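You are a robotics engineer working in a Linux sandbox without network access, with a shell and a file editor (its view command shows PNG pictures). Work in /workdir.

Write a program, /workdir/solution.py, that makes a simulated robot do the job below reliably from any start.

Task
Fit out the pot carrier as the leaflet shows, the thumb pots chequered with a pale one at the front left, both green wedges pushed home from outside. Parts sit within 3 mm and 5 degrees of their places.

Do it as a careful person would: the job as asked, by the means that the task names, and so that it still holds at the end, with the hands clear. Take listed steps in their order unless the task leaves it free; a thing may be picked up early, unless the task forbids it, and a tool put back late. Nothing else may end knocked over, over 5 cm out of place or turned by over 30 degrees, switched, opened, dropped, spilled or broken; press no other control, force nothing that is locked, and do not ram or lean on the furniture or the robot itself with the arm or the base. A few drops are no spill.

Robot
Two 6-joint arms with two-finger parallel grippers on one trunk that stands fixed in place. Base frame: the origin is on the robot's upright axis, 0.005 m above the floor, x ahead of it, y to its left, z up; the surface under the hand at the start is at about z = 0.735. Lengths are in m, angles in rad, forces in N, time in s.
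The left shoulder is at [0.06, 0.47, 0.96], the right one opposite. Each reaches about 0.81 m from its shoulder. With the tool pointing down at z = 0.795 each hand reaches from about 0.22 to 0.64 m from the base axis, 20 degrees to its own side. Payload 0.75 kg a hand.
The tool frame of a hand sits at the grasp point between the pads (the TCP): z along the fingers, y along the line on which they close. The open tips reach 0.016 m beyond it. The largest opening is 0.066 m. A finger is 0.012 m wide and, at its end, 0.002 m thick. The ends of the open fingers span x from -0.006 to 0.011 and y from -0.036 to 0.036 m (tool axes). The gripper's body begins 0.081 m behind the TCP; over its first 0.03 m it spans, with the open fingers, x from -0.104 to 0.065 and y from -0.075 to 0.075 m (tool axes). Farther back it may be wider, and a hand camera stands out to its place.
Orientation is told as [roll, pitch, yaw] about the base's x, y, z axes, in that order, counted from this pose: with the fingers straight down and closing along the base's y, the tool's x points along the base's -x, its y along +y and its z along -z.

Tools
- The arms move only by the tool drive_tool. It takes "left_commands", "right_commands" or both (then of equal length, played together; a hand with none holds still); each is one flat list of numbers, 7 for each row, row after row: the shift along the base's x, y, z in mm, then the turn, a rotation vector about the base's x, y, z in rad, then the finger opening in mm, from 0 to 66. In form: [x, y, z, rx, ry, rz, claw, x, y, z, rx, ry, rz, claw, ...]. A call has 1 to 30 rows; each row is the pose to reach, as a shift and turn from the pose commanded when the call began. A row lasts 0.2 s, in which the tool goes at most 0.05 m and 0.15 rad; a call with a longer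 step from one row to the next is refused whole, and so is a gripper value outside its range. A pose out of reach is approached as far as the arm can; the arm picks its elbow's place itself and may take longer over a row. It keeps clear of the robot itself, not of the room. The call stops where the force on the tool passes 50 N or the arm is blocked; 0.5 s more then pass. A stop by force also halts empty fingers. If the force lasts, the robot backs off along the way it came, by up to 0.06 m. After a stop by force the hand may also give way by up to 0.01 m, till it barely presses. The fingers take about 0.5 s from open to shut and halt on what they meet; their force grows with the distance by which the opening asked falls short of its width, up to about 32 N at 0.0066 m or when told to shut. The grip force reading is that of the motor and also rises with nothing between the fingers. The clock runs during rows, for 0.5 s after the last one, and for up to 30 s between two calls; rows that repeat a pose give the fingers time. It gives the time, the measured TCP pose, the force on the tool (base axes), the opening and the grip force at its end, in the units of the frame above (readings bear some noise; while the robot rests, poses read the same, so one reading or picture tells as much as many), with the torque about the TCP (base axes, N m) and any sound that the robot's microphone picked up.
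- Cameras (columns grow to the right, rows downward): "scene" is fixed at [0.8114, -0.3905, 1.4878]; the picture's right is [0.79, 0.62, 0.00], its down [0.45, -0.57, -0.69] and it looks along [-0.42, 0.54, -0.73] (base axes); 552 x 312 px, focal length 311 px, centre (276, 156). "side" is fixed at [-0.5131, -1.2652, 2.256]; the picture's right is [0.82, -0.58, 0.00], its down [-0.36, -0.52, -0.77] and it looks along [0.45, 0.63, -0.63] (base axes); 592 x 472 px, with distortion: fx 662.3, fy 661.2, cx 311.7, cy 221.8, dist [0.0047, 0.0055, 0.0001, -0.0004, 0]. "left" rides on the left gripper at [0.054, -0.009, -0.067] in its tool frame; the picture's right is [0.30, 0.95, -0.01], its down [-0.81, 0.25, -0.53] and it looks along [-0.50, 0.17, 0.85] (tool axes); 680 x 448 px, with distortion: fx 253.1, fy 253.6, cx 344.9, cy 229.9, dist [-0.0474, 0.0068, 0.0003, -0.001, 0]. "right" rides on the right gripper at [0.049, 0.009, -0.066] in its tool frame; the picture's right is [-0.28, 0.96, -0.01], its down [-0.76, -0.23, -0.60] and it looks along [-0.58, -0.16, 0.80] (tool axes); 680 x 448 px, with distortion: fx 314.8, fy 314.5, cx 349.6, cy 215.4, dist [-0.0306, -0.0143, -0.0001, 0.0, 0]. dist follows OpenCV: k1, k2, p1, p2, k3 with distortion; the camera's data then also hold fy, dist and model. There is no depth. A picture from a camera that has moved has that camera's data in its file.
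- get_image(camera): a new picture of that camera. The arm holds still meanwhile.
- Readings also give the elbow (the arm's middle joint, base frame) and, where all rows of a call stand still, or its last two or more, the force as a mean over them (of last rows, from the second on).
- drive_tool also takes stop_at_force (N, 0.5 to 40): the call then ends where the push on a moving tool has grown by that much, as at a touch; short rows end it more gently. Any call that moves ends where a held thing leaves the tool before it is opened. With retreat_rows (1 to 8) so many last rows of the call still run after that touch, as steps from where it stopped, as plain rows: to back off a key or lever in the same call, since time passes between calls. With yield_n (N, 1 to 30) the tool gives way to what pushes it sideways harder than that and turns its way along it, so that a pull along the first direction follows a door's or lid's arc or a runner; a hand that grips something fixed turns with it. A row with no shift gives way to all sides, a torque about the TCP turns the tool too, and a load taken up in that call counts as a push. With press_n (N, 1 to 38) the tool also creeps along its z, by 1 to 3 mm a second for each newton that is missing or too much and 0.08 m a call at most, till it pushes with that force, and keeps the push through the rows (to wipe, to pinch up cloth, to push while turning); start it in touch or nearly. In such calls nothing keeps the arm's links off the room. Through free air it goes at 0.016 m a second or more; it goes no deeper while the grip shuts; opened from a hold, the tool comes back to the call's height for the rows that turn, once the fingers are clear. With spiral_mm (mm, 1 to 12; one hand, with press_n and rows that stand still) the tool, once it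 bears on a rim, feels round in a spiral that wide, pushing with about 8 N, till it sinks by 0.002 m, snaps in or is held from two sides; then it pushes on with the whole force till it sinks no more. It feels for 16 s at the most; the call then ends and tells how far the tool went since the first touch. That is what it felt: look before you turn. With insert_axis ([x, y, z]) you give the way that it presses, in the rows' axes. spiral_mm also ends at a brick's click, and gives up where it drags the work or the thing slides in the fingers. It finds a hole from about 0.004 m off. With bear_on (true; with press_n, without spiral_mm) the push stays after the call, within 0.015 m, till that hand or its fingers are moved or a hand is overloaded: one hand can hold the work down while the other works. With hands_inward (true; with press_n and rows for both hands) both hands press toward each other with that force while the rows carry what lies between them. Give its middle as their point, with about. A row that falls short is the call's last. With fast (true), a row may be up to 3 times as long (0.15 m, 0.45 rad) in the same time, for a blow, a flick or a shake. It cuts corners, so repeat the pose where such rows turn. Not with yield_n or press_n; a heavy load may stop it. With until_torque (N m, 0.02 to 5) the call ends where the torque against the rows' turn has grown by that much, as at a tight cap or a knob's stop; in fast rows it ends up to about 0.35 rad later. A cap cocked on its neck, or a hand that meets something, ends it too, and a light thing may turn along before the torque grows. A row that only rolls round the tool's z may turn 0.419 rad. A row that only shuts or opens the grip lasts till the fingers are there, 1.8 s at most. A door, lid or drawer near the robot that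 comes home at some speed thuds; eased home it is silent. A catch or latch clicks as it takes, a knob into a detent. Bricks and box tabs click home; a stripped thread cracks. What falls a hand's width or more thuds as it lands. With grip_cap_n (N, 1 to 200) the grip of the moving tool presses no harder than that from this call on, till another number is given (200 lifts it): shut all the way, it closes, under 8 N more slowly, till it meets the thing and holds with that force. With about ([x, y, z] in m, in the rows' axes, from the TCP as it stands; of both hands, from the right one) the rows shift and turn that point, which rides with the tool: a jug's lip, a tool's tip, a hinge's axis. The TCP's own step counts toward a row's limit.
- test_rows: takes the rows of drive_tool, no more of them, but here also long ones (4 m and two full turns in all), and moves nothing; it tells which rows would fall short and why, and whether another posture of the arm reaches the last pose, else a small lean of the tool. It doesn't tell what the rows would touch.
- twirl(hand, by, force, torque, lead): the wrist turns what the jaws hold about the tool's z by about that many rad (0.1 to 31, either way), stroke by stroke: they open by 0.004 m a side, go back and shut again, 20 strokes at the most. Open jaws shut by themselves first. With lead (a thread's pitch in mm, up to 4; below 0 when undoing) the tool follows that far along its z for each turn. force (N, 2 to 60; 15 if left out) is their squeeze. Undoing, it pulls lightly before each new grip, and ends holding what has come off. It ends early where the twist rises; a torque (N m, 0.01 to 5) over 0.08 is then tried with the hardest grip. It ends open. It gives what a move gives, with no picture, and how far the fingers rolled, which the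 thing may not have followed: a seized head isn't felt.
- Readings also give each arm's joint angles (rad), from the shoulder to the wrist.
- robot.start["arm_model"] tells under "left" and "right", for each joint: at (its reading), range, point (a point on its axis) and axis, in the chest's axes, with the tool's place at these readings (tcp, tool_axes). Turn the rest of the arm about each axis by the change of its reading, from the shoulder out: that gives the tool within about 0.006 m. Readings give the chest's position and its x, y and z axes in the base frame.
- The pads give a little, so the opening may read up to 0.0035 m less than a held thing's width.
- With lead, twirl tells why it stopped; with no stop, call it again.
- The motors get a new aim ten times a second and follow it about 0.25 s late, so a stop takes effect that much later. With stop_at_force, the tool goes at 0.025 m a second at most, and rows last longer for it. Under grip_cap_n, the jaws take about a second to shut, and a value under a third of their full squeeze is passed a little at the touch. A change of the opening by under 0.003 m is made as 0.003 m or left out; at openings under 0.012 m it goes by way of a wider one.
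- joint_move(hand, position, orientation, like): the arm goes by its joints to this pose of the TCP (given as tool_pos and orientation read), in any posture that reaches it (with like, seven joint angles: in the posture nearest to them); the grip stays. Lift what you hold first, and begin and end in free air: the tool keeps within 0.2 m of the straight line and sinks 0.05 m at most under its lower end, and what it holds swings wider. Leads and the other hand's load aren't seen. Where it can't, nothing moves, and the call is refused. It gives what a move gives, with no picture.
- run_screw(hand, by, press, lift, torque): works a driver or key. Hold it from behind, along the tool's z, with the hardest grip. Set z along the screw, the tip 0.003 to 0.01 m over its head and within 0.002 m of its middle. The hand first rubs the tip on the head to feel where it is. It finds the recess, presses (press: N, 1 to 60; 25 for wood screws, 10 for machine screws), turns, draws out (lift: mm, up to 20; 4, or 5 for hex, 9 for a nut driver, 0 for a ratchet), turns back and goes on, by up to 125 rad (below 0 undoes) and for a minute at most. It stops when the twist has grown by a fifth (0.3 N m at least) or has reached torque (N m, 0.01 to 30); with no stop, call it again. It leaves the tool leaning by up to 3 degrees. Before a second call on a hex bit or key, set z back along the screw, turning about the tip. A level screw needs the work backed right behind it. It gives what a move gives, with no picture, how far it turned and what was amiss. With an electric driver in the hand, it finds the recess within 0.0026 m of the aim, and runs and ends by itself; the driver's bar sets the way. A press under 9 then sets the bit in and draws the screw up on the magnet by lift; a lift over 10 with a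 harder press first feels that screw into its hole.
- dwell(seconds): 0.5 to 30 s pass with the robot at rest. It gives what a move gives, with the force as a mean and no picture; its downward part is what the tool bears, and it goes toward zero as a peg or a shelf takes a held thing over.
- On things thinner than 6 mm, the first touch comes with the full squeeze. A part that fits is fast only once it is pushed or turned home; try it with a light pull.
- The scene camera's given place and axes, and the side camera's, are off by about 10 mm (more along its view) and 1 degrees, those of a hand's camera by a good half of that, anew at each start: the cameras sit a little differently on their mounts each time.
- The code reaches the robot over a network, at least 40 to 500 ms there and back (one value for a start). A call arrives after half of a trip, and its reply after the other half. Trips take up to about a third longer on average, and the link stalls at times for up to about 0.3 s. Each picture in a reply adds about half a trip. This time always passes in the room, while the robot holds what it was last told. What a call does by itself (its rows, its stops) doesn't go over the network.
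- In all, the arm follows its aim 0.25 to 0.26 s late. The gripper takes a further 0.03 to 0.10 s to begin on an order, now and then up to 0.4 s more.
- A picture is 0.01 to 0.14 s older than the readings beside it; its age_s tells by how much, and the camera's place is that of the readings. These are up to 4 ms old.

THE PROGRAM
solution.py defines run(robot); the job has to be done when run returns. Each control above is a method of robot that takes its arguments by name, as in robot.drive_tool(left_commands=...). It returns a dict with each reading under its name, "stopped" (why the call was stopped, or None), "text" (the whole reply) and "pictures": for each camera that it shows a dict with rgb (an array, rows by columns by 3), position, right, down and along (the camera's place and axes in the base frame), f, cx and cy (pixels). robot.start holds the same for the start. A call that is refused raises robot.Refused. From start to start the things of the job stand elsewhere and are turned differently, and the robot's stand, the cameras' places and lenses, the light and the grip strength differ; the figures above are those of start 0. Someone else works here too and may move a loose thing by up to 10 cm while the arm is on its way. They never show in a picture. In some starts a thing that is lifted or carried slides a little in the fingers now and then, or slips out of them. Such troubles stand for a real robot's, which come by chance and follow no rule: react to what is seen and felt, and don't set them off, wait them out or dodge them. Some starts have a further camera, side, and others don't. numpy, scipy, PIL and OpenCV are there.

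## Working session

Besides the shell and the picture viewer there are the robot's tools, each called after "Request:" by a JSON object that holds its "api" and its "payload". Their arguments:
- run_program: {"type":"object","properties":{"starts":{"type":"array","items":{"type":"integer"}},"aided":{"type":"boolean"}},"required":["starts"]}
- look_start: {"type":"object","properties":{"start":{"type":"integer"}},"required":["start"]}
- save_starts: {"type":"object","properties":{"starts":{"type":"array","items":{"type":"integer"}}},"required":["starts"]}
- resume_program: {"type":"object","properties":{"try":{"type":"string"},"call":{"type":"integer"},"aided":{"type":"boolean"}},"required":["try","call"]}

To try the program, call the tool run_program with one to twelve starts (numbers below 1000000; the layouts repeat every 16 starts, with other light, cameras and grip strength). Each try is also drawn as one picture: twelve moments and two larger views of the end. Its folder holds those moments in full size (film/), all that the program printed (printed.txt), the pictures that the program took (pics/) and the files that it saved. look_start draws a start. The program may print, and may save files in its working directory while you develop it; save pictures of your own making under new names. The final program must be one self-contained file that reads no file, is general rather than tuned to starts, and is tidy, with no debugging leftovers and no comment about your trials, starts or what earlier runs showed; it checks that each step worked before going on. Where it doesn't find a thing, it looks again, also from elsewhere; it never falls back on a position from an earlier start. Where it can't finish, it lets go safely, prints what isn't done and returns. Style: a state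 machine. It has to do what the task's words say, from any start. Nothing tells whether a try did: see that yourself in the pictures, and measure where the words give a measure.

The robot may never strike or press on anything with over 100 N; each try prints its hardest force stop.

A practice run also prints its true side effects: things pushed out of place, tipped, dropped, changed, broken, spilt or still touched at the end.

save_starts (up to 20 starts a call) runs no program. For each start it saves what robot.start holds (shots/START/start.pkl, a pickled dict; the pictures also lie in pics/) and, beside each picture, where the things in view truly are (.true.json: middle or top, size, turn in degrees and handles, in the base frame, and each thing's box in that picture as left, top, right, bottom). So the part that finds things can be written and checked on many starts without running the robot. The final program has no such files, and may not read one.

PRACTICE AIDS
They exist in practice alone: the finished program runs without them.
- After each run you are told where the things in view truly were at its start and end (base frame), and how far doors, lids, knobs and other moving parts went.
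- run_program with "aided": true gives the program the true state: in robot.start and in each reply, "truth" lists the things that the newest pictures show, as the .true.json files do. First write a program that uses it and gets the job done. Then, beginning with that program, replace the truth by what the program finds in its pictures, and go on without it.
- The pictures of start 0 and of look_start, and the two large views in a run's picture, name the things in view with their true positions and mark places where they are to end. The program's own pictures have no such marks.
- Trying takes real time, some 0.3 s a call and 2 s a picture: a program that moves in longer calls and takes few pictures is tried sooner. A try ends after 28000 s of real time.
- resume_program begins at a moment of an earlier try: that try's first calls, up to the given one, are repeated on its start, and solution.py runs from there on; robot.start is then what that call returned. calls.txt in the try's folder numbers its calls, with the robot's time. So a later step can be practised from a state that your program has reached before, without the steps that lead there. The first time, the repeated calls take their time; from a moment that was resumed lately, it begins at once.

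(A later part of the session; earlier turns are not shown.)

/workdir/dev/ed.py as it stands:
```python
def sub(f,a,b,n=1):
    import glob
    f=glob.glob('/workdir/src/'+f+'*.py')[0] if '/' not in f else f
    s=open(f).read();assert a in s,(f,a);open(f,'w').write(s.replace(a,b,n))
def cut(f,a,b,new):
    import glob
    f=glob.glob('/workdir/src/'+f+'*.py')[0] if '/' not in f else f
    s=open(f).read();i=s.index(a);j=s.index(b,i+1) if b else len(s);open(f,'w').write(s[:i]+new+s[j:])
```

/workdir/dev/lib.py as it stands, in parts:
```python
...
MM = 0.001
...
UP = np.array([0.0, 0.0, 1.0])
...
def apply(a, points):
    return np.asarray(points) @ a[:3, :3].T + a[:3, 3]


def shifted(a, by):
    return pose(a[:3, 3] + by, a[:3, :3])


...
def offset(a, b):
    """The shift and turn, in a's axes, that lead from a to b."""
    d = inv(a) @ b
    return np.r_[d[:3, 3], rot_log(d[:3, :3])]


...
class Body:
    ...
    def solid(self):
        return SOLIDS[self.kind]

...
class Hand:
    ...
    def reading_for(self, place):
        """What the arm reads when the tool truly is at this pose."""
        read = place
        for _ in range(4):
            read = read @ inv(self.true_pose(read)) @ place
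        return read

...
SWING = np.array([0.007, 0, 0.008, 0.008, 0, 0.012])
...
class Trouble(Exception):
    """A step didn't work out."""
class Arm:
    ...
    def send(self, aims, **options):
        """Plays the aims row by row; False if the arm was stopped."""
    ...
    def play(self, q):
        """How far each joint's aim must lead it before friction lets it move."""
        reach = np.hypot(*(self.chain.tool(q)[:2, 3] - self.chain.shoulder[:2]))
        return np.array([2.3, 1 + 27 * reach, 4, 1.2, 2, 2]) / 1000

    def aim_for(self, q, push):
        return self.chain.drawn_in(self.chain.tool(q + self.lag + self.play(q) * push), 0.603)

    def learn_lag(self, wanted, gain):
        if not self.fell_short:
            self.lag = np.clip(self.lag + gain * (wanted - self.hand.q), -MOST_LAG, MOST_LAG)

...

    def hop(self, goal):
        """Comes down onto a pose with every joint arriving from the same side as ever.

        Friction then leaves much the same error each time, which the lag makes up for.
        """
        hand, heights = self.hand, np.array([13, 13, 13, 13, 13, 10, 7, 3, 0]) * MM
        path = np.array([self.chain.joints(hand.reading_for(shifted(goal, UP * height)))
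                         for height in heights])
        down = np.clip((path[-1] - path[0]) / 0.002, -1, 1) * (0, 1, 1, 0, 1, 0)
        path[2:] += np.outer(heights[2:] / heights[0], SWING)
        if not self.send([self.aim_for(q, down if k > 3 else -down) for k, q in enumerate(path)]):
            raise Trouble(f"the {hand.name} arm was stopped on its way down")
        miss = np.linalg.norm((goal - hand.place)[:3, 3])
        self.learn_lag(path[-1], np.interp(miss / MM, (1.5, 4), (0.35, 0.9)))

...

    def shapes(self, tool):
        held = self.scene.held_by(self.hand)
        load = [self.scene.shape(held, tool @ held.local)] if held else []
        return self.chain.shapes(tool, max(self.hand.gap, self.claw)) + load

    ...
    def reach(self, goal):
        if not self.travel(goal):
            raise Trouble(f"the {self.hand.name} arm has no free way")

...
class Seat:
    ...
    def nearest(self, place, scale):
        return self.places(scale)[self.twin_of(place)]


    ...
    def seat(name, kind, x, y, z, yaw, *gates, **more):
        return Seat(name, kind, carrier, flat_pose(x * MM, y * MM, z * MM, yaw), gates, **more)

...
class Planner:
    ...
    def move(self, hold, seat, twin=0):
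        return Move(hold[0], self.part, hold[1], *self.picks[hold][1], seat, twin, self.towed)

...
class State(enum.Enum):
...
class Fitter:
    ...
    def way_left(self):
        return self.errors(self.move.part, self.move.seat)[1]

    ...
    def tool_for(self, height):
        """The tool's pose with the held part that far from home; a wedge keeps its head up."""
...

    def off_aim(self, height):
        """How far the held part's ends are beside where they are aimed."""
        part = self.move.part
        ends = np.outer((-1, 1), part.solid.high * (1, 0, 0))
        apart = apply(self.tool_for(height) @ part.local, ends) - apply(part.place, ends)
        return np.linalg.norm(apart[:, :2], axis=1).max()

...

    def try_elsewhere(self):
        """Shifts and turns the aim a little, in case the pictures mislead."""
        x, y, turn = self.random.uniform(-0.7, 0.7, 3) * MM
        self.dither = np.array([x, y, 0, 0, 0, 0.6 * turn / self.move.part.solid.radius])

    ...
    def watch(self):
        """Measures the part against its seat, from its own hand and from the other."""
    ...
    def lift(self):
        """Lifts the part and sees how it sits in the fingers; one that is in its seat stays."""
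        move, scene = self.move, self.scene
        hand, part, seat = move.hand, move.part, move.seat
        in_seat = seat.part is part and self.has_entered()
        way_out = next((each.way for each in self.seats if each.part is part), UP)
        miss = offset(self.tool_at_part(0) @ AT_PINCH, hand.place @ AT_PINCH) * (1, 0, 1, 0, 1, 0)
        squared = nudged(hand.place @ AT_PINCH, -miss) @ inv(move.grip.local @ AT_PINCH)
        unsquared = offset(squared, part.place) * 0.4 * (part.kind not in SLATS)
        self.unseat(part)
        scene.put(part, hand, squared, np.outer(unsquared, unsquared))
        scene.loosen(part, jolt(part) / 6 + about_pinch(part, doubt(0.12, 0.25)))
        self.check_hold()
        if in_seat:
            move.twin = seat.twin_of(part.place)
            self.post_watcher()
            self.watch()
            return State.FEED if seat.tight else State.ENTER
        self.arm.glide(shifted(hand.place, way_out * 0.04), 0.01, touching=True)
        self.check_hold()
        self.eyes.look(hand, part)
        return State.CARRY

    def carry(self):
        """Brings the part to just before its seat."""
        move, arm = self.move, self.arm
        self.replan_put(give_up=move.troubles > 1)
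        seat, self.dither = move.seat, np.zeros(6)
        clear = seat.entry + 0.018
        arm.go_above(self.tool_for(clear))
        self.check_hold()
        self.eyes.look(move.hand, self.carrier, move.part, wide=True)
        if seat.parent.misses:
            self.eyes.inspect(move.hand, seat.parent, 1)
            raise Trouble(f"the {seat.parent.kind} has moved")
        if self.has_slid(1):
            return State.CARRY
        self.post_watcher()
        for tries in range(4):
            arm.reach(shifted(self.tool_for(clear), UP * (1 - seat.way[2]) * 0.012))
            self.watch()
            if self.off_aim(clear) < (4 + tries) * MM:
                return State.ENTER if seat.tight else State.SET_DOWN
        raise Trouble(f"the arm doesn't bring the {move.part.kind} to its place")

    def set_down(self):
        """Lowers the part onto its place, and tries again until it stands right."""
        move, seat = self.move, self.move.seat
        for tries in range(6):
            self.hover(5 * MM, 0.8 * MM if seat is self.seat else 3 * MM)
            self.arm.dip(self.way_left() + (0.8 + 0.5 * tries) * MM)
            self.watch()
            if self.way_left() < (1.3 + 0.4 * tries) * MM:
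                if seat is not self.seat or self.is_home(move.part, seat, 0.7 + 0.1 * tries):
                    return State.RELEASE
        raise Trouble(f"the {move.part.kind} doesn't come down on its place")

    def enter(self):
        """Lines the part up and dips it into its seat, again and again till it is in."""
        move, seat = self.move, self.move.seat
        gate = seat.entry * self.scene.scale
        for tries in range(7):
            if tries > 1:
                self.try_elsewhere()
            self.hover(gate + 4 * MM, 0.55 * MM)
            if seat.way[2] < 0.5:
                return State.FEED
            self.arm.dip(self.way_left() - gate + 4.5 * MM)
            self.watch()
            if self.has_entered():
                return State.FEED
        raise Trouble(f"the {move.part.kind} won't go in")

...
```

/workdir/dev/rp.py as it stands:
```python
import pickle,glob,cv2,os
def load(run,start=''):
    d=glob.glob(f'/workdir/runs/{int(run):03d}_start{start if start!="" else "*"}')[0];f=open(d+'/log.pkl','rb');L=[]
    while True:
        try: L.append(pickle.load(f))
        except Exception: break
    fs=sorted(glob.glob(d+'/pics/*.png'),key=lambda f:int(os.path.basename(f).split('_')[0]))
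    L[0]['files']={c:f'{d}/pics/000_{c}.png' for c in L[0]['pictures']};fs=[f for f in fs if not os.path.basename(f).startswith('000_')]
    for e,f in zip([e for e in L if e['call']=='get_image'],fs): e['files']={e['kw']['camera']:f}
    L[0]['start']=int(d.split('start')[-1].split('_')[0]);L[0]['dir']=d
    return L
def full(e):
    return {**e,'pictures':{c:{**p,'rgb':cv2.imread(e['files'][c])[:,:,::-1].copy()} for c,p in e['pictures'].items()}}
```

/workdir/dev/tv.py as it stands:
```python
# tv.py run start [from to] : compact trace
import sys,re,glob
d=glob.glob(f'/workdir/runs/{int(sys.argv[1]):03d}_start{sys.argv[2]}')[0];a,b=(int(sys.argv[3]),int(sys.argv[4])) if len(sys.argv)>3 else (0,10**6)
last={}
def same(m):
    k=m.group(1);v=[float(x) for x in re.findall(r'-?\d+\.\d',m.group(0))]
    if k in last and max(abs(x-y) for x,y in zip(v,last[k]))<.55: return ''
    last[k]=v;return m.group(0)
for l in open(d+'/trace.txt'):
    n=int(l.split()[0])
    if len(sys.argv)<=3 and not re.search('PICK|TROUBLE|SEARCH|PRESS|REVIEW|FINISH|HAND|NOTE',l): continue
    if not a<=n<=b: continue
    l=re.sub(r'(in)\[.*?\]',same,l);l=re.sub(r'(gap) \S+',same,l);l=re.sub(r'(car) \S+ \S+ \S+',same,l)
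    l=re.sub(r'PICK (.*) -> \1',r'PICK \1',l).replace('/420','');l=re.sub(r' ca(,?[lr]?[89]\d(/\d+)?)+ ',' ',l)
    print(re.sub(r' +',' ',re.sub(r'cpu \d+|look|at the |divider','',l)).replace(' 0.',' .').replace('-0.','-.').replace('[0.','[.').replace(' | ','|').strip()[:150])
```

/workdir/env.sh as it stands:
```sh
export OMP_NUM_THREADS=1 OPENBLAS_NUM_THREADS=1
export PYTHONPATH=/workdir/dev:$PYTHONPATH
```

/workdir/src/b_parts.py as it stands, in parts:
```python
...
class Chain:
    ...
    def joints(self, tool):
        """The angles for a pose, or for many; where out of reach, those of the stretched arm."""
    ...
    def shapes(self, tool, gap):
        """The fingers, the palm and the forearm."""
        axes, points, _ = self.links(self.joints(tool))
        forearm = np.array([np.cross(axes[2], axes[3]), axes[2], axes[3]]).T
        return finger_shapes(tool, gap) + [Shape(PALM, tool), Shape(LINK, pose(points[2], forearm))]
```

```bash
cd /workdir && . env.sh && python3 dev/tv.py 18 43 735 822 | sed 's/wel/l/;s/wer/r/'; echo; python3 dev/tv.py 18 46 725 800 | sed 's/wel/l/;s/wer/r/'
```

```text
735 l we87/337 [-45.0 -1.6 38.4|-2.5 7.5 .2] in[-.3 -.2 -.6|-.3 -.3 -.8] gap 18.9 car 477.4 259.9 -78.8
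739 l l84/338,r85/53 [-45.3 -.1 2.3|.1 2.7 -.2]
739 ENTER
746 l l86/319,r89/52 [-31.8 1.4 3.2|.1 1.6 -.6]
749 l cal79/260,r88/372 l85/306,r87/51 [-31.5 -.2 2.3|-.1 1.8 -.2] in[-.2 -.2 -.8|-.1 .3 -.6]
749 FEED
752 moved ca [-.8 -.4 .1] [ . -. -.3]
752 l car88/386,l79/244 l86/290,r94/53 [-27.5 2.6 5.3|-.1 2.4 -.3] car 476.8 261.2 -79.2
755 moved ca [-1.2 -.1 . ] [-. . -.1]
755 l car89/378,l78/250 l87/277,r98/53 [-27.6 4.7 2.1|.2 2.2 -.6] car 476.4 262.4 -79.2
758 l l85/301,r91/53 [-30.5 1.7 2.6|.1 2.2 -1.2]
761 l cal76/254,r88/385 l85/292,r86/53 [-27.3 1.6 6.3|-.0 2.6 -1.1] car 476.2 263.0 -79.3
764 moved ca [-1.8 .2 . ] [-. -. -.1]
764 l l86/282,r94/54 [-27.4 3.4 3.7|-.1 2.3 -1.3] car 476.1 265.0 -79.3
767 l cal78/247,r89/367 l85/297,r90/51 [-30.4 2.4 2.1|.2 2.2 .8]
770 l cal77/247,r87/380 l87/289,r91/52 [-27.4 3.0 5.3|-.1 2.6 .5] in[-.3 -.2 -.8|.2 .9 -.3]
773 moved ca [-1.3 -.1 -. ] [-. -. -.2]
773 l car87/381,l77/241 l90/272,r100/52 [-27.5 4.6 .7|.2 2.2 .4] car 475.6 266.9 -79.5
776 l cal79/249,r87/375 l86/292,r96/53 [-29.7 2.8 2.2|.1 2.3 -.2]
779 moved ca [-1.4 -.7 .1] [ . -. -.1]
779 l cal78/225,r86/385 l86/288,r92/52 [-27.6 3.0 5.5|.0 2.5 -.5] car 474.9 268.2 -79.6
782 l l86/292,r91/53 [-29.3 1.1 2.9|.1 2.4 -1.1]
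785 moved ca [-2.4 -.4 -. ] [ . . -.3]
785 l car87/390,l77/254 l87/288,r90/53 [-27.7 2.9 5.4|-.1 2.7 -1.3] car 474.2 270.3 -79.8
788 l cal78/255,r87/367 l86/299,r91/52 [-30.8 1.1 2.2|.3 2.5 .2]
788 TROUBLE the wedge won't go in
788 RECOVER
792 l we89/340 [-48.8 5.7 46.7|-.3 3.9 .2]
792 CARRY
794 l we89/340 [-47.2 .4 43.6|-1.0 3.4 .1]
798 l l87/340,r92/55 [-45.1 1.0 13.7|-.2 2.4 -.3]
798 ENTER
805 l l85/300,r87/53 [-31.2 .8 1.7|.1 2.0 .1]
805 FEED
808 l l91/229,r93/53 [-23.3 1.2 2.1|.1 1.8 -.1]
811 moved ca [-.4 -.8 . ] [ . . -.4]
811 l l96/235,r93/49 [-10.1 -.0 1.5|.2 .6 .0] car 473.2 270.7 -80.2
814 moved we [ .2 .2 -.9] [-.6 2.4 1. ]
814 l r89/45,l91/222 [-1.1 .2 1.7|.4 1.5 -.2] in[-.4 -.3 -1.2|.4 -.0 .3]
817 l l92/217,r89/45 [-.5 .7 .4|.2 -.6 -.1] in[-.2 -.3 -1.0|.5 .8 .2]
817 RELEASE
820 CHECK
822 l l86/228,r92/66 [-1.4 .5 .3|-.0 -.6 .4]
822 CHOOSE
822 REVIEW

728 l l96/127,r77/85 [-29.7 -1.7 1.9|-.1 2.2 -.1] in[.3 -.0 -.3|.6 -.2 -.4] gap 18.4 car 513.1 173.9 -79.1
734 l l95/116,r74/84 [-30.7 .1 .9|.2 2.0 -.1]
734 FEED
737 l l90/191,r78/91 [-26.3 4.0 5.6|-.3 2.2 -.5]
740 l l90/216,r71/91 [-26.2 5.8 1.6|-.0 1.8 -.4] car 512.5 174.6 -79.3
743 l l93/139,r77/84 [-31.3 .9 1.1|-.1 2.0 .7]
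746 l l90/197,r87/84 [-27.8 2.2 5.3|-.4 2.0 .4]
749 l l90/208,r90/87 [-26.4 4.0 6.3|-.4 2.1 .4]
752 l l90/170,r88/85 [-29.0 1.9 3.2|-.2 2.2 .3] car 512.2 175.2 -79.6
755 l l91/217,r78/89 [-26.3 4.2 6.4|-.3 2.3 -.2]
758 l l91/245,r84/92 [-26.4 5.8 3.8|-.3 2.0 -.2]
761 l l93/156,r78/96 [-31.2 3.7 1.1|-.1 2.0 -1.2]
764 l l95/195,r86/91 [-26.4 2.4 5.8|-.2 2.3 -1.3] car 511.8 175.8 -79.7
767 l l92/217,r87/96 [-26.3 2.9 7.4|-.6 2.3 -1.7]
770 l l93/152,r72/87 [-31.2 1.0 1.4|.1 2.1 .2]
773 l l93/183,r89/85 [-26.3 .5 5.3|-.2 2.1 -.1] in[.4 -.1 -.4|.9 .2 .2]
776 moved ca [-2. -.8 . ] [ . . -.3]
776 l l91/246,r90/87 [-26.5 1.4 8.3|-.6 2.1 .1] car 510.2 178.2 -80.1
779 l l92/128,r83/89 [-27.7 1.5 1.3|-.1 2.1 .3]
779 TROUBLE the wedge won't go in
779 RECOVER
783 l we95/365 [-50.7 4.9 50.3|.0 2.7 .4]
783 CARRY
785 l we95/358 [-45.4 2.0 43.8|.3 1.8 .3]
789 l l94/356,r76/87 [-44.9 3.0 10.1|.3 1.9 -.1]
789 ENTER
796 l l94/169,r82/88 [-31.5 .8 3.1|-.3 2.1 -.3]
799 l l92/124,r80/87 [-30.9 -.0 1.8|-.0 2.1 -.4]
799 FEED
```

```bash
cd /workdir && sed -n 1,125p src/b_parts.py
```

```text
# ---------------------------------------------------------------- drawings of the parts (mm)

PITCH = 62.0
FLOOR = 7.8
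RIM = 39.3
POST_IN, POST_OUT = 129.5, 139.3
SHOULDER_TOP, TENON_TOP = 124.8, 156.5
HANDLE_THICK = 11.8
DIVIDER_HIGH, NOTCH = 29.5, 14.3
POT_RIM, POT_HIGH, POT_WALL = 61.35, 67.6, 3.73
WEDGE_NECK = -5.8
SIGN_SLOT = -70.25
STAND_HIGH, STAND_FLOOR, SIGN_HIGH = 15.7, 4.0, 55.8


def carrier_solid():
    """x runs along the carrier, and the sign's holder is on the front, at -y."""
    quarter = [
        box(0, POST_IN, 62.1, 67.4, FLOOR, RIM),
        box(124.1, POST_IN, 0, 62.1, FLOOR, RIM),
        box(4.75, PITCH - 4.75, 58.2, 62.1, FLOOR, RIM),
        box(PITCH + 4.75, 124.1, 58.2, 62.1, FLOOR, RIM),
        box(120.2, 124.1, 4.75, 58.2, FLOOR, RIM),
        box(POST_IN, POST_OUT, 4.7, 10, 136.4, 147.3),
    ]
    end = [
        box(POST_IN, POST_OUT, -15.8, 15.8, 0, SHOULDER_TOP),
        box(POST_IN, POST_OUT, -10, 10, SHOULDER_TOP, 136.4),
        box(POST_IN, POST_OUT, -10, 10, 147.3, 154.4) + layer(131.4, 137.4, -8, 8, TENON_TOP),
        box(30.9, 39, -73.1, -67.4, 0, RIM),
        box(25.1, 39, -76.9, -73.1, 0, RIM),
    ]
    bottom = box(-POST_IN, POST_IN, -67.4, 67.4, 0, FLOOR)
    return Solid([bottom] + mirrored(mirrored(quarter, 1) + end, 0))


def long_divider_solid():
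    teeth = [box(4.75, PITCH - 4.75, -3.9, 3.9, NOTCH, DIVIDER_HIGH),
             box(PITCH + 4.75, 123.2, -3.9, 3.9, NOTCH, DIVIDER_HIGH)]
    return Solid([box(-123.2, 123.2, -3.9, 3.9, 0, NOTCH)] + mirrored(teeth, 0), 0.7)


def short_divider_solid():
    feet = mirrored([box(4.75, 61.2, -3.9, 3.9, 0, 15.3)], 0)
    return Solid([box(-61.2, 61.2, -3.9, 3.9, 15.3, DIVIDER_HIGH)] + feet, 0.7)


def pot_solid():
    """A tapered square tube with horns and feet; its keyholes look along x."""
    def half(z):
        return 15.7 + 0.083 * z, 16.32 + 0.083 * z

    def end_wall(z, corner=None):
        a, b = half(z)
        return layer(a - POT_WALL, a, -b if corner is None else b - corner, b, z)

    def side_wall(z, corner=None):
        a, b = np.subtract(half(z), (POT_WALL, 0))
        return layer(-a if corner is None else a + POT_WALL - corner, a, b - POT_WALL, b, z)

    corner = [end_wall(POT_RIM, 6.2) + end_wall(POT_HIGH, 2.67), end_wall(0, 3) + end_wall(5, 7.4),
              side_wall(POT_RIM, 10.65) + side_wall(POT_HIGH, 6.8),
              side_wall(0, 4.7) + side_wall(5, 7.3)]
    return Solid(mirrored([end_wall(5) + end_wall(POT_RIM)], 0)
                 + mirrored([side_wall(5) + side_wall(POT_RIM)], 1)
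                 + mirrored(mirrored(corner, 0), 1))


def handle_solid():
    end = [box(140.4, 167.6, -16.9, 16.9, 0, HANDLE_THICK)]
    end += mirrored([box(128.4, 140.4, 10.75, 16.9, 0, HANDLE_THICK)], 1)
    return Solid([box(-128.4, 128.4, -16.9, 16.9, 0, HANDLE_THICK)] + mirrored(end, 0))


def wedge_solid():
    """The point is at +x."""
    point = list(itertools.product((21.3,), (-2.1, 2.1), (1.8, 7.0)))
    return Solid([box(-21.3, WEDGE_NECK, -9.8, 9.8, 0, 8.8),
                  box(WEDGE_NECK, 15.3, -3.95, 3.95, 0, 8.8) + point], 0.6)


STAND = box(-47.5, 47.5, -12, 12, 0, STAND_HIGH)
SIGN = np.array(box(-30, 30, -1.95, 1.95, 0, SIGN_HIGH))
SOLIDS = {
    "carrier": carrier_solid(),
    "long divider": long_divider_solid(),
    "short divider": short_divider_solid(),
    "sign": Solid([SIGN], 0.7, outline_only=True),
    "sign's top": Solid([box(-30, 30, -1.95, 1.95, SIGN_HIGH - 0.2, SIGN_HIGH)], 0.7, outline_only=True),
    "stand": Solid([STAND], outline_only=True),
    "sign in stand": Solid([STAND, SIGN + UP * STAND_FLOOR], outline_only=True),
    "pot": pot_solid(),
    "handle": handle_solid(),
    "wedge": wedge_solid(),
}


# ---------------------------------------------------------------- drawings of the hand (mm)

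TIP, TIP_MIDDLE = 16.1, 4.0
FINGER_END = layer(-0.9, 9.4, 0, 0.5, TIP) + layer(-15.4, 22.9, 4.0, 10, -26)
KNUCKLE = layer(-16, 23, 4, 18, -26)
FINGER = [layer(-1.2, 9.4, 0, 2.5, TIP) + KNUCKLE,
          KNUCKLE + layer(-25, 31, 8, 26, -48) + layer(-25, 31, 11, 26, -80)]
FINGERS = {side: Solid([np.array(piece) * (1, side, 1) for piece in FINGER], 4) for side in (1, -1)}
PALM = Solid([box(-35, 30, -75, 75, -102, -79), box(-40, 30, -32, 32, -225, -102),
              box(-106, -40, -24, 24, -150, -95), box(30, 68, -30, 30, -90, -58)], 12)
LINK = Solid([box(-40, 40, -50, 50, -40, 330)], 20)
TRUNK = Solid([box(-200, 165, -570, 570, -260, -140)] + mirrored(
    [box(-45, 165, 365, 575, -140, -90) + layer(20, 100, 410, 530, 40)], 1), 20)


def finger_ends(gap):
    return Solid(mirrored([np.array(FINGER_END) + (0, gap / MM / 2, 0)], 1))


def finger_shapes(tool, gap):
    return [Shape(solid, shifted(tool, tool[:3, 1] * side * gap / 2))
            for side, solid in FINGERS.items()]


# ---------------------------------------------------------------- arm kinematics
```

```bash
cd /workdir && . env.sh && cat dev/jv.py; python3 dev/jv.py 18 43 736 815; python3 dev/jv.py 18 46 726 750
```

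```text
# jv.py run start from to : joint-space aims and readings
import sys
from rp import *
from lib import *
np.set_printoptions(precision=0,suppress=True,linewidth=200)
def walk(L):
    ch={h:Chain(L[0],h) for h in HANDS};aim={h:read_pose(L[0],h) for h in HANDS};t=0
    for e in L[1:]:
        if e['call']!='drive_tool': continue
        for h in HANDS:
            if h+'_commands' not in e['kw']: continue
            R=np.reshape(e['kw'][h+'_commands'],(-1,7));A=[aim[h]]+[pose(aim[h][:3,3]+r[:3]*MM,Rotation.from_rotvec(r[3:6]).as_matrix()@aim[h][:3,:3]) for r in R]
            rd=read_pose(e,h);short=bool(e['stopped'] or 'out of reach' in e['text']);aim[h]=rd if short else A[-1]
            yield e,h,ch[h],A,rd,short
if __name__=='__main__':
    L=load(sys.argv[1],sys.argv[2])
    for e,h,c,A,rd,short in walk(L):
        if int(sys.argv[3])<=e['n']<=int(sys.argv[4]):
            q=c.joints(rd);print(e['n'],h[0],len(A)-1,'t%.1f'%e['time'],'q',q*1000,'aim-q',(c.joints(A[-1])-q)*1000,'F',np.array(e[h+'_wrist_force']),e['text'][:150] if short else '')
736 r 20 t1412.4 q [  633.   188.  1470.   387.   907. -1253.] aim-q [ 11.  -7.  29. -11. -63.   5.] F [-4. -2. -2.] 
737 l 4 t1414.0 q [-698.  931.  598. -107. 1440.  683.] aim-q [ -7.   5. -24.  18.   8.  -9.] F [-7.  6. -2.] 
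740 l 9 t1418.0 q [-680.  875.  709.  -94. 1400.  705.] aim-q [ -9. -24.   7.   9. -12.  -8.] F [ 4. -2.  2.] 
741 l 9 t1420.6 q [-687.  868.  723.  -97. 1385.  702.] aim-q [ -7. -27.  10.   8.  -8.  -7.] F [ 8. -6.  4.] 
742 l 9 t1423.3 q [-687.  864.  731.  -99. 1385.  700.] aim-q [ -7. -25.   4.   9.  -8.  -5.] F [ 7. -6.  3.] 
743 l 9 t1425.9 q [-687.  862.  735.  -98. 1380.  698.] aim-q [ -7. -24.  -1.   8.  -2.  -2.] F [ 8. -6.  3.] 
744 l 9 t1428.6 q [-688.  863.  724. -100. 1394.  706.] aim-q [ -5. -24.   8.  10. -13.  -9.] F [ 5. -3.  0.] 
747 l 9 t1432.6 q [-684.  853.  747. -102. 1370.  704.] aim-q [ -6. -16.   5.   8.  -8.  -7.] F [ 5. -4.  1.] 
750 l 4 t1435.6 q [-682.  803.  832. -111. 1327.  719.] aim-q [  5. -30.  -1.  16.   3.  -6.] F [ 8. -9.  1.] 
753 l 4 t1438.6 q [-681.  797.  852. -116. 1319.  726.] aim-q [  5. -28.   1.  21.   1.  -9.] F [ 7. -8. -0.] 
756 l 2 t1441.2 q [-681.  812.  823. -117. 1329.  730.] aim-q [ -2.   7. -23.  16.   8.  -4.] F [-7.  5. -1.] 
759 l 4 t1444.2 q [-675.  789.  855. -123. 1315.  744.] aim-q [  0. -34.   8.  21.  -5.  -7.] F [ 9. -8. -1.] 
762 l 4 t1447.2 q [-676.  778.  883. -119. 1299.  747.] aim-q [  4. -25.  -1.  18.   3.  -7.] F [ 4. -4.  0.] 
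765 l 2 t1449.8 q [-679.  795.  858. -115. 1306.  706.] aim-q [ -8.   6. -22.  14.   5. -11.] F [-6.  5. -1.] 
768 l 4 t1452.7 q [-675.  766.  901. -118. 1282.  718.] aim-q [  1. -28.  -6.  19.   5.  -9.] F [ 8. -8. -1.] 
771 l 4 t1455.7 q [-676.  765.  917. -119. 1276.  720.] aim-q [  4.  -7. -10.  20.  10. -11.] F [ 5. -5.  3.] 
774 l 2 t1458.4 q [-676.  775.  896. -119. 1284.  727.] aim-q [ -3.  10. -31.  15.  13.  -9.] F [-6.  4. -1.] 
777 l 4 t1461.6 q [-672.  758.  915. -124. 1281.  742.] aim-q [  2. -34.   8.  21.  -5. -12.] F [ 3. -3. -1.] 
780 l 2 t1464.2 q [-671.  773.  895. -125. 1290.  750.] aim-q [ -9.   1. -12.  16.   2.  -7.] F [-7.  5.  0.] 
783 l 4 t1467.1 q [-669.  746.  938. -130. 1270.  764.] aim-q [  2. -31.   2.  23.   1. -10.] F [ 8. -9.  0.] 
786 l 2 t1469.8 q [-671.  765.  913. -127. 1278.  733.] aim-q [ -8.   3. -17.  20.   4. -14.] F [-7.  5. -2.] 
789 l 3 t1472.6 q [-695.  817.  817. -124. 1314.  705.] aim-q [ -3.   6. -25.  12.   9.  -8.] F [-6.  4. -1.] 
790 l 3 t1474.0 q [-695.  791.  725. -127. 1411.  686.] aim-q [ -6. -34. -10.  15.  -1.  -9.] F [ 1. -1. -2.] 
791 r 17 t1478.4 q [ 280. -377. 2003.  -11. 1497.  312.] aim-q [  9.  15.  25. -11. -31.   9.] F [ 1. -0.  2.] 
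793 l 2 t1480.2 q [-692.  802.  709. -116. 1413.  690.] aim-q [-2. -6.  0. 15. -6. -2.] F [-7.  6. -2.] 
795 r 19 t1485.7 q [  651.   203.  1445.   391.   904. -1251.] aim-q [  9. -10.  30. -12. -64.   2.] F [-4. -3. -1.] 
796 l 2 t1487.1 q [-690.  820.  768. -115. 1362.  709.] aim-q [-2.  6. -9. 13.  2. -9.] F [ 2. -2.  2.] 
799 l 9 t1491.1 q [-669.  776.  889. -119. 1299.  734.] aim-q [-8.  1.  2. 12. -8. -9.] F [-0. -0.  0.] 
800 l 9 t1493.7 q [-672.  780.  886. -118. 1293.  733.] aim-q [-7. -2.  6. 11. -6. -8.] F [ 0. -0.  3.] 
801 l 9 t1496.4 q [-672.  775.  891. -120. 1292.  736.] aim-q [ -7.   2.   3.  13.  -6. -12.] F [ 1. -0.  2.] 
802 l 9 t1499.0 q [-671.  779.  889. -120. 1293.  735.] aim-q [ -9.  -1.   5.  13.  -6. -11.] F [ 1. -1.  2.] 
803 l 9 t1501.7 q [-673.  774.  896. -120. 1291.  729.] aim-q [-7.  4. -2. 13. -5. -6.] F [ 1. -1.  2.] 
806 l 4 t1504.6 q [-666.  748.  944. -117. 1273.  739.] aim-q [ -1. -34.   7.  14.  -6.   0.] F [ 8. -7.  0.] 
809 l 6 t1508.1 q [-653.  716. 1002. -111. 1264.  759.] aim-q [ -2. -36.  10.  19. -11.  -7.] F [ 8. -6.  0.] 
812 l 5 t1511.3 q [-643.  686. 1057. -109. 1244.  771.] aim-q [ -4. -35.   9.  21.  -7.  -4.] F [ 7. -4. -1.] 
815 l 3 t1514.1 q [-651.  693. 1046.  -87. 1257.  760.] aim-q [ -8.  -2.  -3.  19.  -0. -14.] F [-4.  3.  0.] 
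726 l 9 t1361.5 q [-646.  892.  862. -535.  911.  991.] aim-q [-12.  -9.  18.  10. -25. -12.] F [0. 0. 1.] 
729 l 9 t1365.3 q [-648.  895.  858. -529.  913.  978.] aim-q [-11. -12.  23.   7. -27.  -2.] F [2. 0. 4.] 
730 l 9 t1367.9 q [-651.  892.  862. -530.  913.  987.] aim-q [ -8. -11.  22.   7. -27.  -8.] F [0. 0. 3.] 
731 l 9 t1370.5 q [-648.  881.  886. -539.  906.  993.] aim-q [-11.  -0.  -1.  15. -21. -14.] F [-4.  3.  3.] 
732 l 9 t1373.1 q [-648.  894.  862. -533.  915.  986.] aim-q [-11.  -8.  10.  14. -26. -12.] F [-3.  3.  3.] 
735 l 4 t1375.9 q [-649.  851.  931. -552.  888. 1019.] aim-q [  2. -36.   3.  21. -13. -17.] F [ 9. -8. -1.] 
738 l 4 t1378.8 q [-650.  851.  942. -554.  886. 1021.] aim-q [  3. -22.   5.  18. -14. -14.] F [-0. -2. -0.] 
741 l 2 t1381.2 q [-652.  874.  902. -540.  886.  990.] aim-q [ -8.  -9.   3.  16. -17. -16.] F [-6.  4.  1.] 
744 l 3 t1383.9 q [-651.  851.  930. -542.  881. 1003.] aim-q [ -1. -42.  16.   7. -23.  -8.] F [ 9. -7. -1.] 
747 l 4 t1386.7 q [-650.  836.  959. -553.  869. 1016.] aim-q [  2. -37.   8.  13. -16. -13.] F [ 9. -8. -2.] 
750 l 2 t1389.1 q [-649.  856.  931. -551.  878. 1009.] aim-q [ -5.   6. -17.  12.  -6. -12.] F [-7.  5.  1.] 
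```

```bash
cd /workdir && . env.sh && python3 - <<'E'
from ed import *
cut('f_','    def hop(self, goal):','    def shapes(self, tool):','''    def hop(self, goal, way):
        """Backs off along a way and comes onto a pose, each joint from the same side as ever.

        Friction then leaves much the same error each time, which the lag makes up for. Joints that
        a descent would leave at rest are swung.
        """
        hand, shares, swung = self.hand, np.array([1, 1, 1, 1, 1, 0.77, 0.54, 0.23, 0]), way[2] > 0.5
        back = way * 0.013 if swung else way * 0.01 + UP * 0.002
        path = np.array([self.chain.joints(hand.reading_for(shifted(goal, back * share)))
                         for share in shares])
        push = np.clip((path[-1] - path[0]) / 0.002, -1, 1) * ((0, 1, 1, 0, 1, 0) if swung else 1)
        path[2:] += np.outer(shares[2:], SWING * swung)
        self.send_all([self.aim_for(q, push if k > 3 else -push) for k, q in enumerate(path)])
        miss = np.linalg.norm((goal - hand.place)[:3, 3])
        self.learn_lag(path[-1], np.interp(miss / MM, (1.5, 4), (0.35, 0.9)))

    def dip(self, depth, way):
        """Goes straight on after a hop; a swung waist is eased so that friction holds it."""
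        arm = self.hand.read[:3, 3] - self.chain.shoulder
        ease = np.cross(UP, arm) * 0.6 * self.play(self.hand.q)[0] * way[2]
        self.send_all([shifted(self.aim, ease - way * depth * share) for share in (0.6, 1)])

    def send_all(self, aims):
        if not self.send(aims):
            raise Trouble(f"the {self.hand.name} arm was stopped")

''')
cut('i_','    def off_aim(self, height):','    def try_elsewhere(self):','''    def off_aim(self, tool, along_weight):
        """How far the held part's ends are from where that tool pose would have them."""
        part, way = self.move.part, self.move.seat.way
        ends = np.outer((-1, 1), part.solid.high * (1, 0, 0))
        apart = apply(tool @ part.local, ends) - apply(part.place, ends)
        beside = np.linalg.norm(apart - np.outer(apart @ way, way), axis=1)
        return max(*beside, along_weight * abs(apart.mean(0) @ way))

    def hover(self, height, near):
        """Hops to that far from home until the part is seen to have come near enough."""
        for tries in range(14):
            self.arm.hop(self.tool_for(height), self.move.seat.way)
            if self.off_aim(self.tool_for(height), 0.4) < near or tries % 5 == 4:
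                self.watch()
                if self.off_aim(self.tool_for(height), 0.4) < 1.25 * near:
                    return
            near *= 1.1
        raise Trouble(f"the arm doesn't hold the {self.move.part.kind} steady")

''')
sub('i_','''            return State.FEED if seat.tight else State.ENTER''','''            return State.FEED if seat.tight else State.SET_DOWN''')
sub('i_','''            arm.reach(shifted(self.tool_for(clear), UP * (1 - seat.way[2]) * 0.012))
            self.watch()
            if self.off_aim(clear) < (4 + tries) * MM:''','''            arm.reach(shifted(self.tool_for(clear), aloft))
            self.watch()
            if self.off_aim(shifted(self.tool_for(clear), aloft), 0) < (4 + tries) * MM:''')
sub('i_','''        clear = seat.entry + 0.018
''','''        clear, aloft = seat.entry + 0.018, UP * (1 - seat.way[2]) * 0.012
''')
sub('i_','''            self.arm.dip(self.way_left() + (0.8 + 0.5 * tries) * MM)
            self.watch()
''','''            self.arm.dip(self.way_left() + (0.8 + 0.5 * tries) * MM, UP)
            self.watch()
''')
sub('i_','''                    return State.RELEASE
        raise Trouble(f"the {move.part.kind} doesn't come down''','''                    return State.RELEASE
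                miss = offset(seat.nearest(move.part.place, self.scene.scale), move.part.place)
                self.dither[:2] -= np.clip(miss[:2], -2 * MM, 2 * MM) / 2
        raise Trouble(f"the {move.part.kind} doesn't come down''')
sub('i_','''            self.hover(gate + 4 * MM, 0.55 * MM)
            if seat.way[2] < 0.5:
                return State.FEED
            self.arm.dip(self.way_left() - gate + 4.5 * MM)
''','''            before, near = (2.5, 0.9) if seat.kind == "wedge" else (4, 0.55)
            self.hover(gate + before * MM, near * MM)
            self.arm.dip(self.way_left() - gate + 4.5 * MM, seat.way)
''')
E
sed -n 126,208p src/b_parts.py; cat src/e_search.py; cat dev/replay.py
```

```text
DOWN = np.diag([-1.0, 1.0, -1.0])
UPPER_ARM, UPPER_BEND = np.hypot(0.3, 0.06), np.arctan2(0.06, 0.3)
FOREARM, WRIST_TO_TOOL, FULL_STRETCH = 0.3, 0.1997, 0.601
JOINT_MARGINS = np.array([0.08, 0.02, 0.08, 0.08, 0.08, 0.08])


def read_pose(reply, hand):
    turn = Rotation.from_euler("xyz", reply[hand + "_orientation"]).as_matrix()
    return pose(reply[hand + "_tool_pos"], turn @ DOWN)


class Chain:
    """Waist, shoulder, elbow and a roll-pitch-roll wrist."""

    def __init__(self, start, hand):
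        model = start["arm_model"][hand]
        self.shoulder = np.add(start["chest position"], model["point"][1])
        low, high = np.array(model["range"])[[0, 1, 3, 4, 5, 6]].T
        self.low, self.high = low + JOINT_MARGINS, high - JOINT_MARGINS

    def links(self, q):
        """Each joint's axis and a point on it, and the tool's pose."""
        waist = rot_z(q[0])
        fore = waist @ rot_y(q[1] + q[2])
        rolled = fore @ rot_z(q[3])
        tool = rolled @ rot_y(q[4]) @ rot_z(q[5])
        elbow = self.shoulder + waist @ rot_y(q[1] + UPPER_BEND)[:, 2] * UPPER_ARM
        wrist = elbow + fore[:, 2] * FOREARM
        axes = np.array([UP, waist[:, 1], waist[:, 1], fore[:, 2], rolled[:, 1], tool[:, 2]])
        points = np.array([self.shoulder, self.shoulder, elbow, wrist, wrist, wrist])
        return axes, points, pose(wrist + tool[:, 2] * WRIST_TO_TOOL, tool)

    def tool(self, q):
        return self.links(q)[2]

    def joints(self, tool):
        """The angles for a pose, or for many; where out of reach, those of the stretched arm."""
        x, y, z, place = tool.T[:, :3]
        ahead, left, up = ((place - z * WRIST_TO_TOOL).T - self.shoulder).T
        out, waist = np.hypot(ahead, left), np.arctan2(left, ahead)
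        cos_elbow = (out ** 2 + up ** 2 - UPPER_ARM ** 2 - FOREARM ** 2) / (2 * UPPER_ARM * FOREARM)
        elbow = np.arccos(np.clip(cos_elbow, -1, 1))
        upper = (np.arctan2(out, up)
                 - np.arctan2(FOREARM * np.sin(elbow), UPPER_ARM + FOREARM * np.cos(elbow)))
        cos_w, sin_w = np.cos(waist), np.sin(waist)
        cos_f, sin_f = np.cos(upper + elbow), np.sin(upper + elbow)
        x_on, y_on, z_on = ((v[0] * cos_w + v[1] * sin_w) * sin_f + v[2] * cos_f for v in (x, y, z))
        z_down = (z[0] * cos_w + z[1] * sin_w) * cos_f - z[2] * sin_f
        z_left = z[1] * cos_w - z[0] * sin_w
        return np.array([waist, upper - UPPER_BEND, elbow + UPPER_BEND, np.arctan2(z_left, z_down),
                         np.arctan2(np.hypot(z_left, z_down), z_on), np.arctan2(y_on, -x_on)]).T

    def to_wrist(self, tool):
        return tool[..., :3, 3] - tool[..., :3, 2] * WRIST_TO_TOOL - self.shoulder

    def stretch(self, tool):
        return np.linalg.norm(self.to_wrist(tool), axis=-1)

    def drawn_in(self, tool, most):
        return shifted(tool, -unit(self.to_wrist(tool)) * max(0, self.stretch(tool) - most))

    def within_reach(self, tool, most=FULL_STRETCH):
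        """The pose, leaned outward and drawn in as far as is needed for the arm to get there."""
        axis = np.cross(tool[:3, 2], unit(self.to_wrist(tool)))
        lean = (self.stretch(tool) - most) / (WRIST_TO_TOOL * max(0.3, np.linalg.norm(axis)))
        tool = pose(tool[:3, 3], rot_exp(unit(axis) * np.clip(lean, 0, 0.2)) @ tool[:3, :3])
        return self.tool(np.clip(self.joints(self.drawn_in(tool, most)), self.low, self.high))

    def strain(self, tool):
        """Zero for an easy pose, more for an awkward one, infinite for one out of reach."""
        stretch, q = self.stretch(tool), self.joints(tool)
        _, shoulder, _, roll, pitch, spin = q.T
        fine = ((stretch > 0.19) & (stretch < FULL_STRETCH - 0.004) & (pitch > 0.25)
                & (abs(roll) < 2) & ((q > self.low) & (q < self.high)).all(-1))
        excess = [(stretch - 0.55) / 0.04, (shoulder - 1.13) / 0.05, (abs(spin) - 1.7) / 1.2,
                  (0.8 - pitch) / 0.35 * np.sqrt(1 + 2 * abs(roll)), (pitch - 1.8) / 0.3]
        return (np.maximum(excess, 0) ** 2).sum(0) + np.where(fine, 0, np.inf)

    def shapes(self, tool, gap):
        """The fingers, the palm and the forearm."""
        axes, points, _ = self.links(self.joints(tool))
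        forearm = np.array([np.cross(axes[2], axes[3]), axes[2], axes[3]]).T
        return finger_shapes(tool, gap) + [Shape(PALM, tool), Shape(LINK, pose(points[2], forearm))]


# ---------------------------------------------------------------- finding parts on the table

STUFF = {"carrier": "wood", "handle": "wood", "wedge": "green"}
COUNTS = {"handle": 1, "long divider": 1, "pot": 8, "short divider": 3, "sign": 1, "wedge": 2}
PERIODS = {"pot": np.pi / 2, "wedge": 2 * np.pi}
SLATS = ("long divider", "short divider", "sign")
AT_REST = {kind: doubt((2.5, 2.5, 3), (2, 1.5, 3)) if kind in SLATS
           else doubt((2.5, 2.5, 0.3), (0.3, 0.3, 4)) for kind in SOLIDS}


def covered(picture, shapes):
    """Which pixels these shapes, given in the camera's axes, cover."""
    mask = np.zeros(picture.size[::-1], np.uint8)
    for shape in shapes:
        for piece in shape.solid.pieces:
            points = apply(shape.place, piece * shape.scale)
            points = np.linspace(points[:, None], points, 5).reshape(-1, 3)
            points = points[points[:, 2] > 0.3 * np.linalg.norm(points, axis=1)]
            if len(points) > 2:
                outline = cv2.convexHull(np.round(picture.project(points)).astype(np.int32))
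                cv2.fillConvexPoly(mask, outline, 1)
    return cv2.dilate(mask, np.ones((5, 5))) > 0


class Search:
    """Looks through pictures for a kind of part, at every spot and turn on the table."""

    def __init__(self, scene, pictures, kind, rest, blur):
        self.scene, self.pictures, self.kind, self.blur = scene, pictures, kind, blur
        self.solid, self.cell = SOLIDS[kind], 1.3 * blur * MM
        corners = self.solid.corners @ rest.T * scene.scale
        middle = (corners.min(0) + corners.max(0)) / 2
        self.lying = pose((-middle[0], -middle[1], -corners[:, 2].min()), rest)
        self.radius = np.linalg.norm((corners - middle)[:, :2], axis=1).max()
        self.breadth = np.ptp(corners[:, :2], axis=0).min()
        self._choose_edges()

    def _choose_edges(self):
        """Takes points on the edges that show from most sides, and points just within."""
        solid = self.solid
        eyes = [rot_z(a) @ (0.2, 0, 0.35) for a in np.arange(8) * np.pi / 4 + 0.3]
        lifted = solid.points + solid.outward * 0.1 * MM
        shown = np.mean([solid.hit(eye, lifted) > 1 for eye in apply(inv(self.lying), eyes)], 0)
        chosen = np.flatnonzero((shown > 0.6) & ~solid.hollow)
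        ways = np.abs(solid.along[chosen]).argmax(1)
        chosen = chosen[np.argsort(solid.rank[chosen] * np.bincount(ways)[ways] ** 0.3)[:240]]
        chosen = np.random.default_rng(0).permutation(chosen)[:60]
        points = solid.points[chosen] * self.scene.scale
        self.points = apply(self.lying, points)
        self.ahead = apply(self.lying, points + solid.along[chosen] * MM)
        self.within = apply(self.lying, points - solid.outward[chosen] * 2.7 * MM)[:24]

    def _filled(self, spots, height):
        """Whether the pictures leave room for the part's colour at this height over each spot."""
        points = np.dstack([spots, np.full(spots.shape[:2], self.scene.table_z + height)])
        votes = np.zeros(spots.shape[:2])
        for picture in self.pictures:
            pixels = picture.pixels(points)
            stuff = cv2.dilate(picture.stuff[STUFF.get(self.kind, "any")], np.ones((5, 5)))
            vote = np.where(picture.explained, 0, stuff / 85 - 2).astype(np.float32)
            near = np.linalg.norm(points - picture.camera[:3, 3], axis=2) < 0.6
            votes += picture.sample(vote, pixels) * picture.inside(pixels) * near
        on_table = self.scene.ground.in_the_open(spots, 0.025 + self.breadth / 2)
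        return np.where(on_table, np.sign(np.round(votes)), -1)

    def _roomy_places(self, period):
        """Rows of x, y and turn at which the part would lie within its colour."""
        spots = np.stack(np.mgrid[0.15:0.85:self.cell, -0.42:0.72:self.cell], -1)
        levels, level_of = np.unique(np.round(self.within[:, 2] / 0.006), return_inverse=True)
        rim = int(self.radius / self.cell) + 2
        filled = np.array([np.pad(self._filled(spots, self.within[level_of == k, 2].mean()), rim)
                           for k in range(len(levels))], np.int8)
        rows, columns = spots.shape[:2]
        places, fills = [], []
        for yaw in np.arange(0, period, min(1.2 * self.cell / self.radius, 0.14)):
            cells = np.round((self.within @ rot_z(yaw).T)[:, :2] / self.cell).astype(int) + rim
            fill = sum(filled[k, i:i + rows, j:j + columns] for k, (i, j) in zip(level_of, cells))
            roomy = fill > 0.55 * len(cells)
            places.append(np.c_[spots[roomy], np.full(roomy.sum(), yaw)])
            fills.append(fill[roomy])
        return np.concatenate(places)[np.argsort(-np.concatenate(fills), kind="stable")[:150000]]

    def _edge_scores(self, places, count):
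        turns = Rotation.from_rotvec(places[:, 2:] * UP).as_matrix().transpose(0, 2, 1)
        feet = np.c_[places[:, :2], np.full(len(places), self.scene.table_z)]
        total, weight = np.zeros(len(places)), np.zeros(len(places))
        for picture in self.pictures:
            near = (picture.inside(picture.pixels(feet), -20)
                    & (np.linalg.norm(feet - picture.camera[:3, 3], axis=1) < 0.55))
            axes = (turns[near] @ picture.camera[:3, :3]).astype(np.float32)
            origins = apply(inv(picture.camera), feet[near]).astype(np.float32)[:, None]
            pixels, ahead = (picture.project(p[:count].astype(np.float32) @ axes + origins)
                             for p in (self.points, self.ahead))
            column, row = np.clip(pixels + 0.5, 0, picture.size - 1).astype(int).transpose(2, 0, 1)
            shown = picture.inside(pixels) & ~picture.explained[row, column]
            bins = bin_of((ahead - pixels)[..., ::-1] * (-1, 1))
            total[near] += (picture.edge_maps(self.blur / 2)[bins, row, column] * shown).sum(1)
            weight[near] += shown.sum(1)
        return total / 255 / (weight + 0.6 * count)

    def best(self, number, period):
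        """The likeliest poses, no two of them alike."""
        places = self._roomy_places(period)
        for count, kept in ((16, 6000), (60, 2000)):
            if len(places):
                scores = np.concatenate([self._edge_scores(places[k:k + 5000], count)
                                         for k in range(0, len(places), 5000)])
                places = places[np.argsort(-scores)[:min(kept, (scores > 0.1).sum())]]
        found = []
        while len(places) and len(found) < number:
            x, y, yaw = places[0]
            found.append(flat_pose(x, y, self.scene.table_z, yaw) @ self.lying)
            apart = (np.hypot(places[:, 0] - x, places[:, 1] - y)
                     + self.radius * np.abs(wrap(places[:, 2] - yaw, period)))
            places = places[apart > 5 * self.cell]
        return found


def explain(scene, picture, but=()):
    picture.explained = covered(picture, [shape for shape, _ in scene.screens(picture, but)])


def find_carrier(scene, pictures):
    """Finds the carrier picture by picture, as the arms' errors aren't known yet."""
    spread, found = with_scale(doubt((8, 8, 10), 2.3), 0.02), []
    on_holder = SOLIDS["carrier"].points[:, 1] < -68 * MM
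    front = np.zeros(3)
    for picture in pictures:
        explain(scene, picture)
        for place in Search(scene, [picture], "carrier", np.eye(3), 6).best(3, np.pi):
            fit = scene.edge_fit(picture, "carrier", place).solve(spread)
            if fit.share > 0.72 and fit.count > 250:
                place = nudged(place, fit.step[:6])
                found.append((fit.share, picture, place))
                for way in (place, place @ HALF_TURN):
                    holder = scene.edge_fit(picture, "carrier", way, usable=on_holder)
                    front -= way[:3, 1] * holder.count * (holder.solve(SETTLING).share - 0.5)
                break
    if not found:
        return None
    found.sort(key=lambda f: -f[0])
    place = found[0][2] @ (HALF_TURN if found[0][2][:3, 1] @ front > 0 else np.eye(4))
    carrier = scene.add("carrier", flat_pose(*place[:2, 3], scene.table_z, yaw_of(place)),
                        doubt((25, 25, 0.05), (0.02, 0.02, 5)))
    surest = [picture for _, picture, _ in found]
    for picture in surest + [p for p in pictures if p not in surest]:
        scene.recall(picture)
        picture.hand.calibrations += bool(scene.see([picture], carrier, least=0.7))
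    return carrier


def support(scene, pictures, kind, place, but=()):
    """The share of a supposed part's edges that the three best pictures of it show."""
    spread = in_own_axes(doubt((2, 2, 1.5), (0.7, 0.7, 2)), place)
    near = sorted(pictures, key=lambda p: np.linalg.norm((p.camera - place)[:3, 3]))
    fits = [scene.edge_fit(p, kind, place, but) for p in near
            if p.inside(p.pixels(place[:3, 3]), -60)]
    fits = [f.solve(with_scale(spread, 0.003)) for f in sorted(fits, key=lambda f: -f.count)[:3]]
    return mean_of(fits, lambda fit: fit.share, 12)


def refind_carrier(scene, pictures, carrier):
    """Finds the carrier after it was moved, with all that it holds; whether it showed."""
    load = [body for body in scene.bodies if carrier in (body, body.parent)]
    for picture in pictures:
        scene.recall(picture)
        explain(scene, picture, load)
    best, most = None, 0.62
    for place in Search(scene, pictures, "carrier", np.eye(3), 3).best(8, np.pi):
        place = place @ (HALF_TURN if place[:3, 0] @ carrier.place[:3, 0] < 0 else np.eye(4))
        with scene.supposing(carrier, place):
            share = support(scene, pictures, "carrier", place, [carrier])
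        if share > most:
            best, most = place, share
    if best is None:
        return False
    scene.put(carrier, scene.table, best, doubt((3, 3, 0.05), (0.02, 0.02, 2)))
    for picture in pictures:
        scene.recall(picture)
        scene.see([picture], carrier, least=0.62)
    return True


def is_vacant(scene, kind, place):
    shape = Shape(SOLIDS[kind], place, scene.scale)
    core = apply(place, (shape.solid.points - shape.solid.outward * 2.4 * MM)[::7] * scene.scale)
    return (all(np.mean(other.solid.depth(other.own(core)) > 0) < 0.1 for other in scene.shapes())
            and all(np.linalg.norm(scene.shape(twin).middle - shape.middle) > 0.016
                    for twin in scene.of_kind(kind)))


def find_parts(scene, pictures, kind, number, rests):
    """Adds up to that many parts of a kind, lying in one of the given ways, and returns them."""
    for picture in pictures:
        scene.recall(picture)
        explain(scene, picture)
    places = [place for rest, period in rests
              for place in Search(scene, pictures, kind, rest, 2.4).best(5 + 3 * number, period)]
    if kind == "pot":
        places += [place @ QUARTER_TURN for place in places]
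    shares = [support(scene, pictures, kind, place) for place in places]
    found = []
    for k in np.argsort(shares)[::-1]:
        if shares[k] > 0.58 and len(found) < number and is_vacant(scene, kind, places[k]):
            found.append(scene.add(kind, places[k], in_own_axes(AT_REST[kind], places[k])))
    for picture in pictures:
        scene.recall(picture)
        for body in found:
            if scene.see([picture], body, least=0.65) and kind == "pot":
                scene.study_pot(picture, body)
    return found
# replay the survey of a recorded try:  survey(run,start) -> (scene, eyes, pictures)
from tr import *
import rp,resource
def survey(run,st,upto=22):
    L=rp.load(run,st);start=rp.full(L[0]);sc=Scene(start);eyes=Eyes(sc,{});P=[]
    with sc.looking_back():
        for name,hand in sc.hands.items():
            p=sc.take_in(hand,start['pictures'][name]);sc.see_fingers(p);hand.table_hue=p.table_hue;P.append(p)
    for e in L[1:upto+1]:
        if e['call']=='drive_tool':
            for n,h in sc.hands.items(): sc.set_reading(h,read_pose(e,n))
        else: c=e['kw']['camera'];P.append(sc.take_in(sc.hands[c],rp.full(e)['pictures'][c]))
    eyes.map_ground(P)
    with sc.looking_back(): find_carrier(sc,P)
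    eyes.settle(P);eyes.find_missing(P)
    return sc,eyes,P,L
if __name__=='__main__':
    t=time.time();sc,eyes,P,L=survey(*sys.argv[1:3]);print(len(sc.bodies),'%.0fs'%(time.time()-t),resource.getrusage(0).ru_maxrss//1024,'MB')
```

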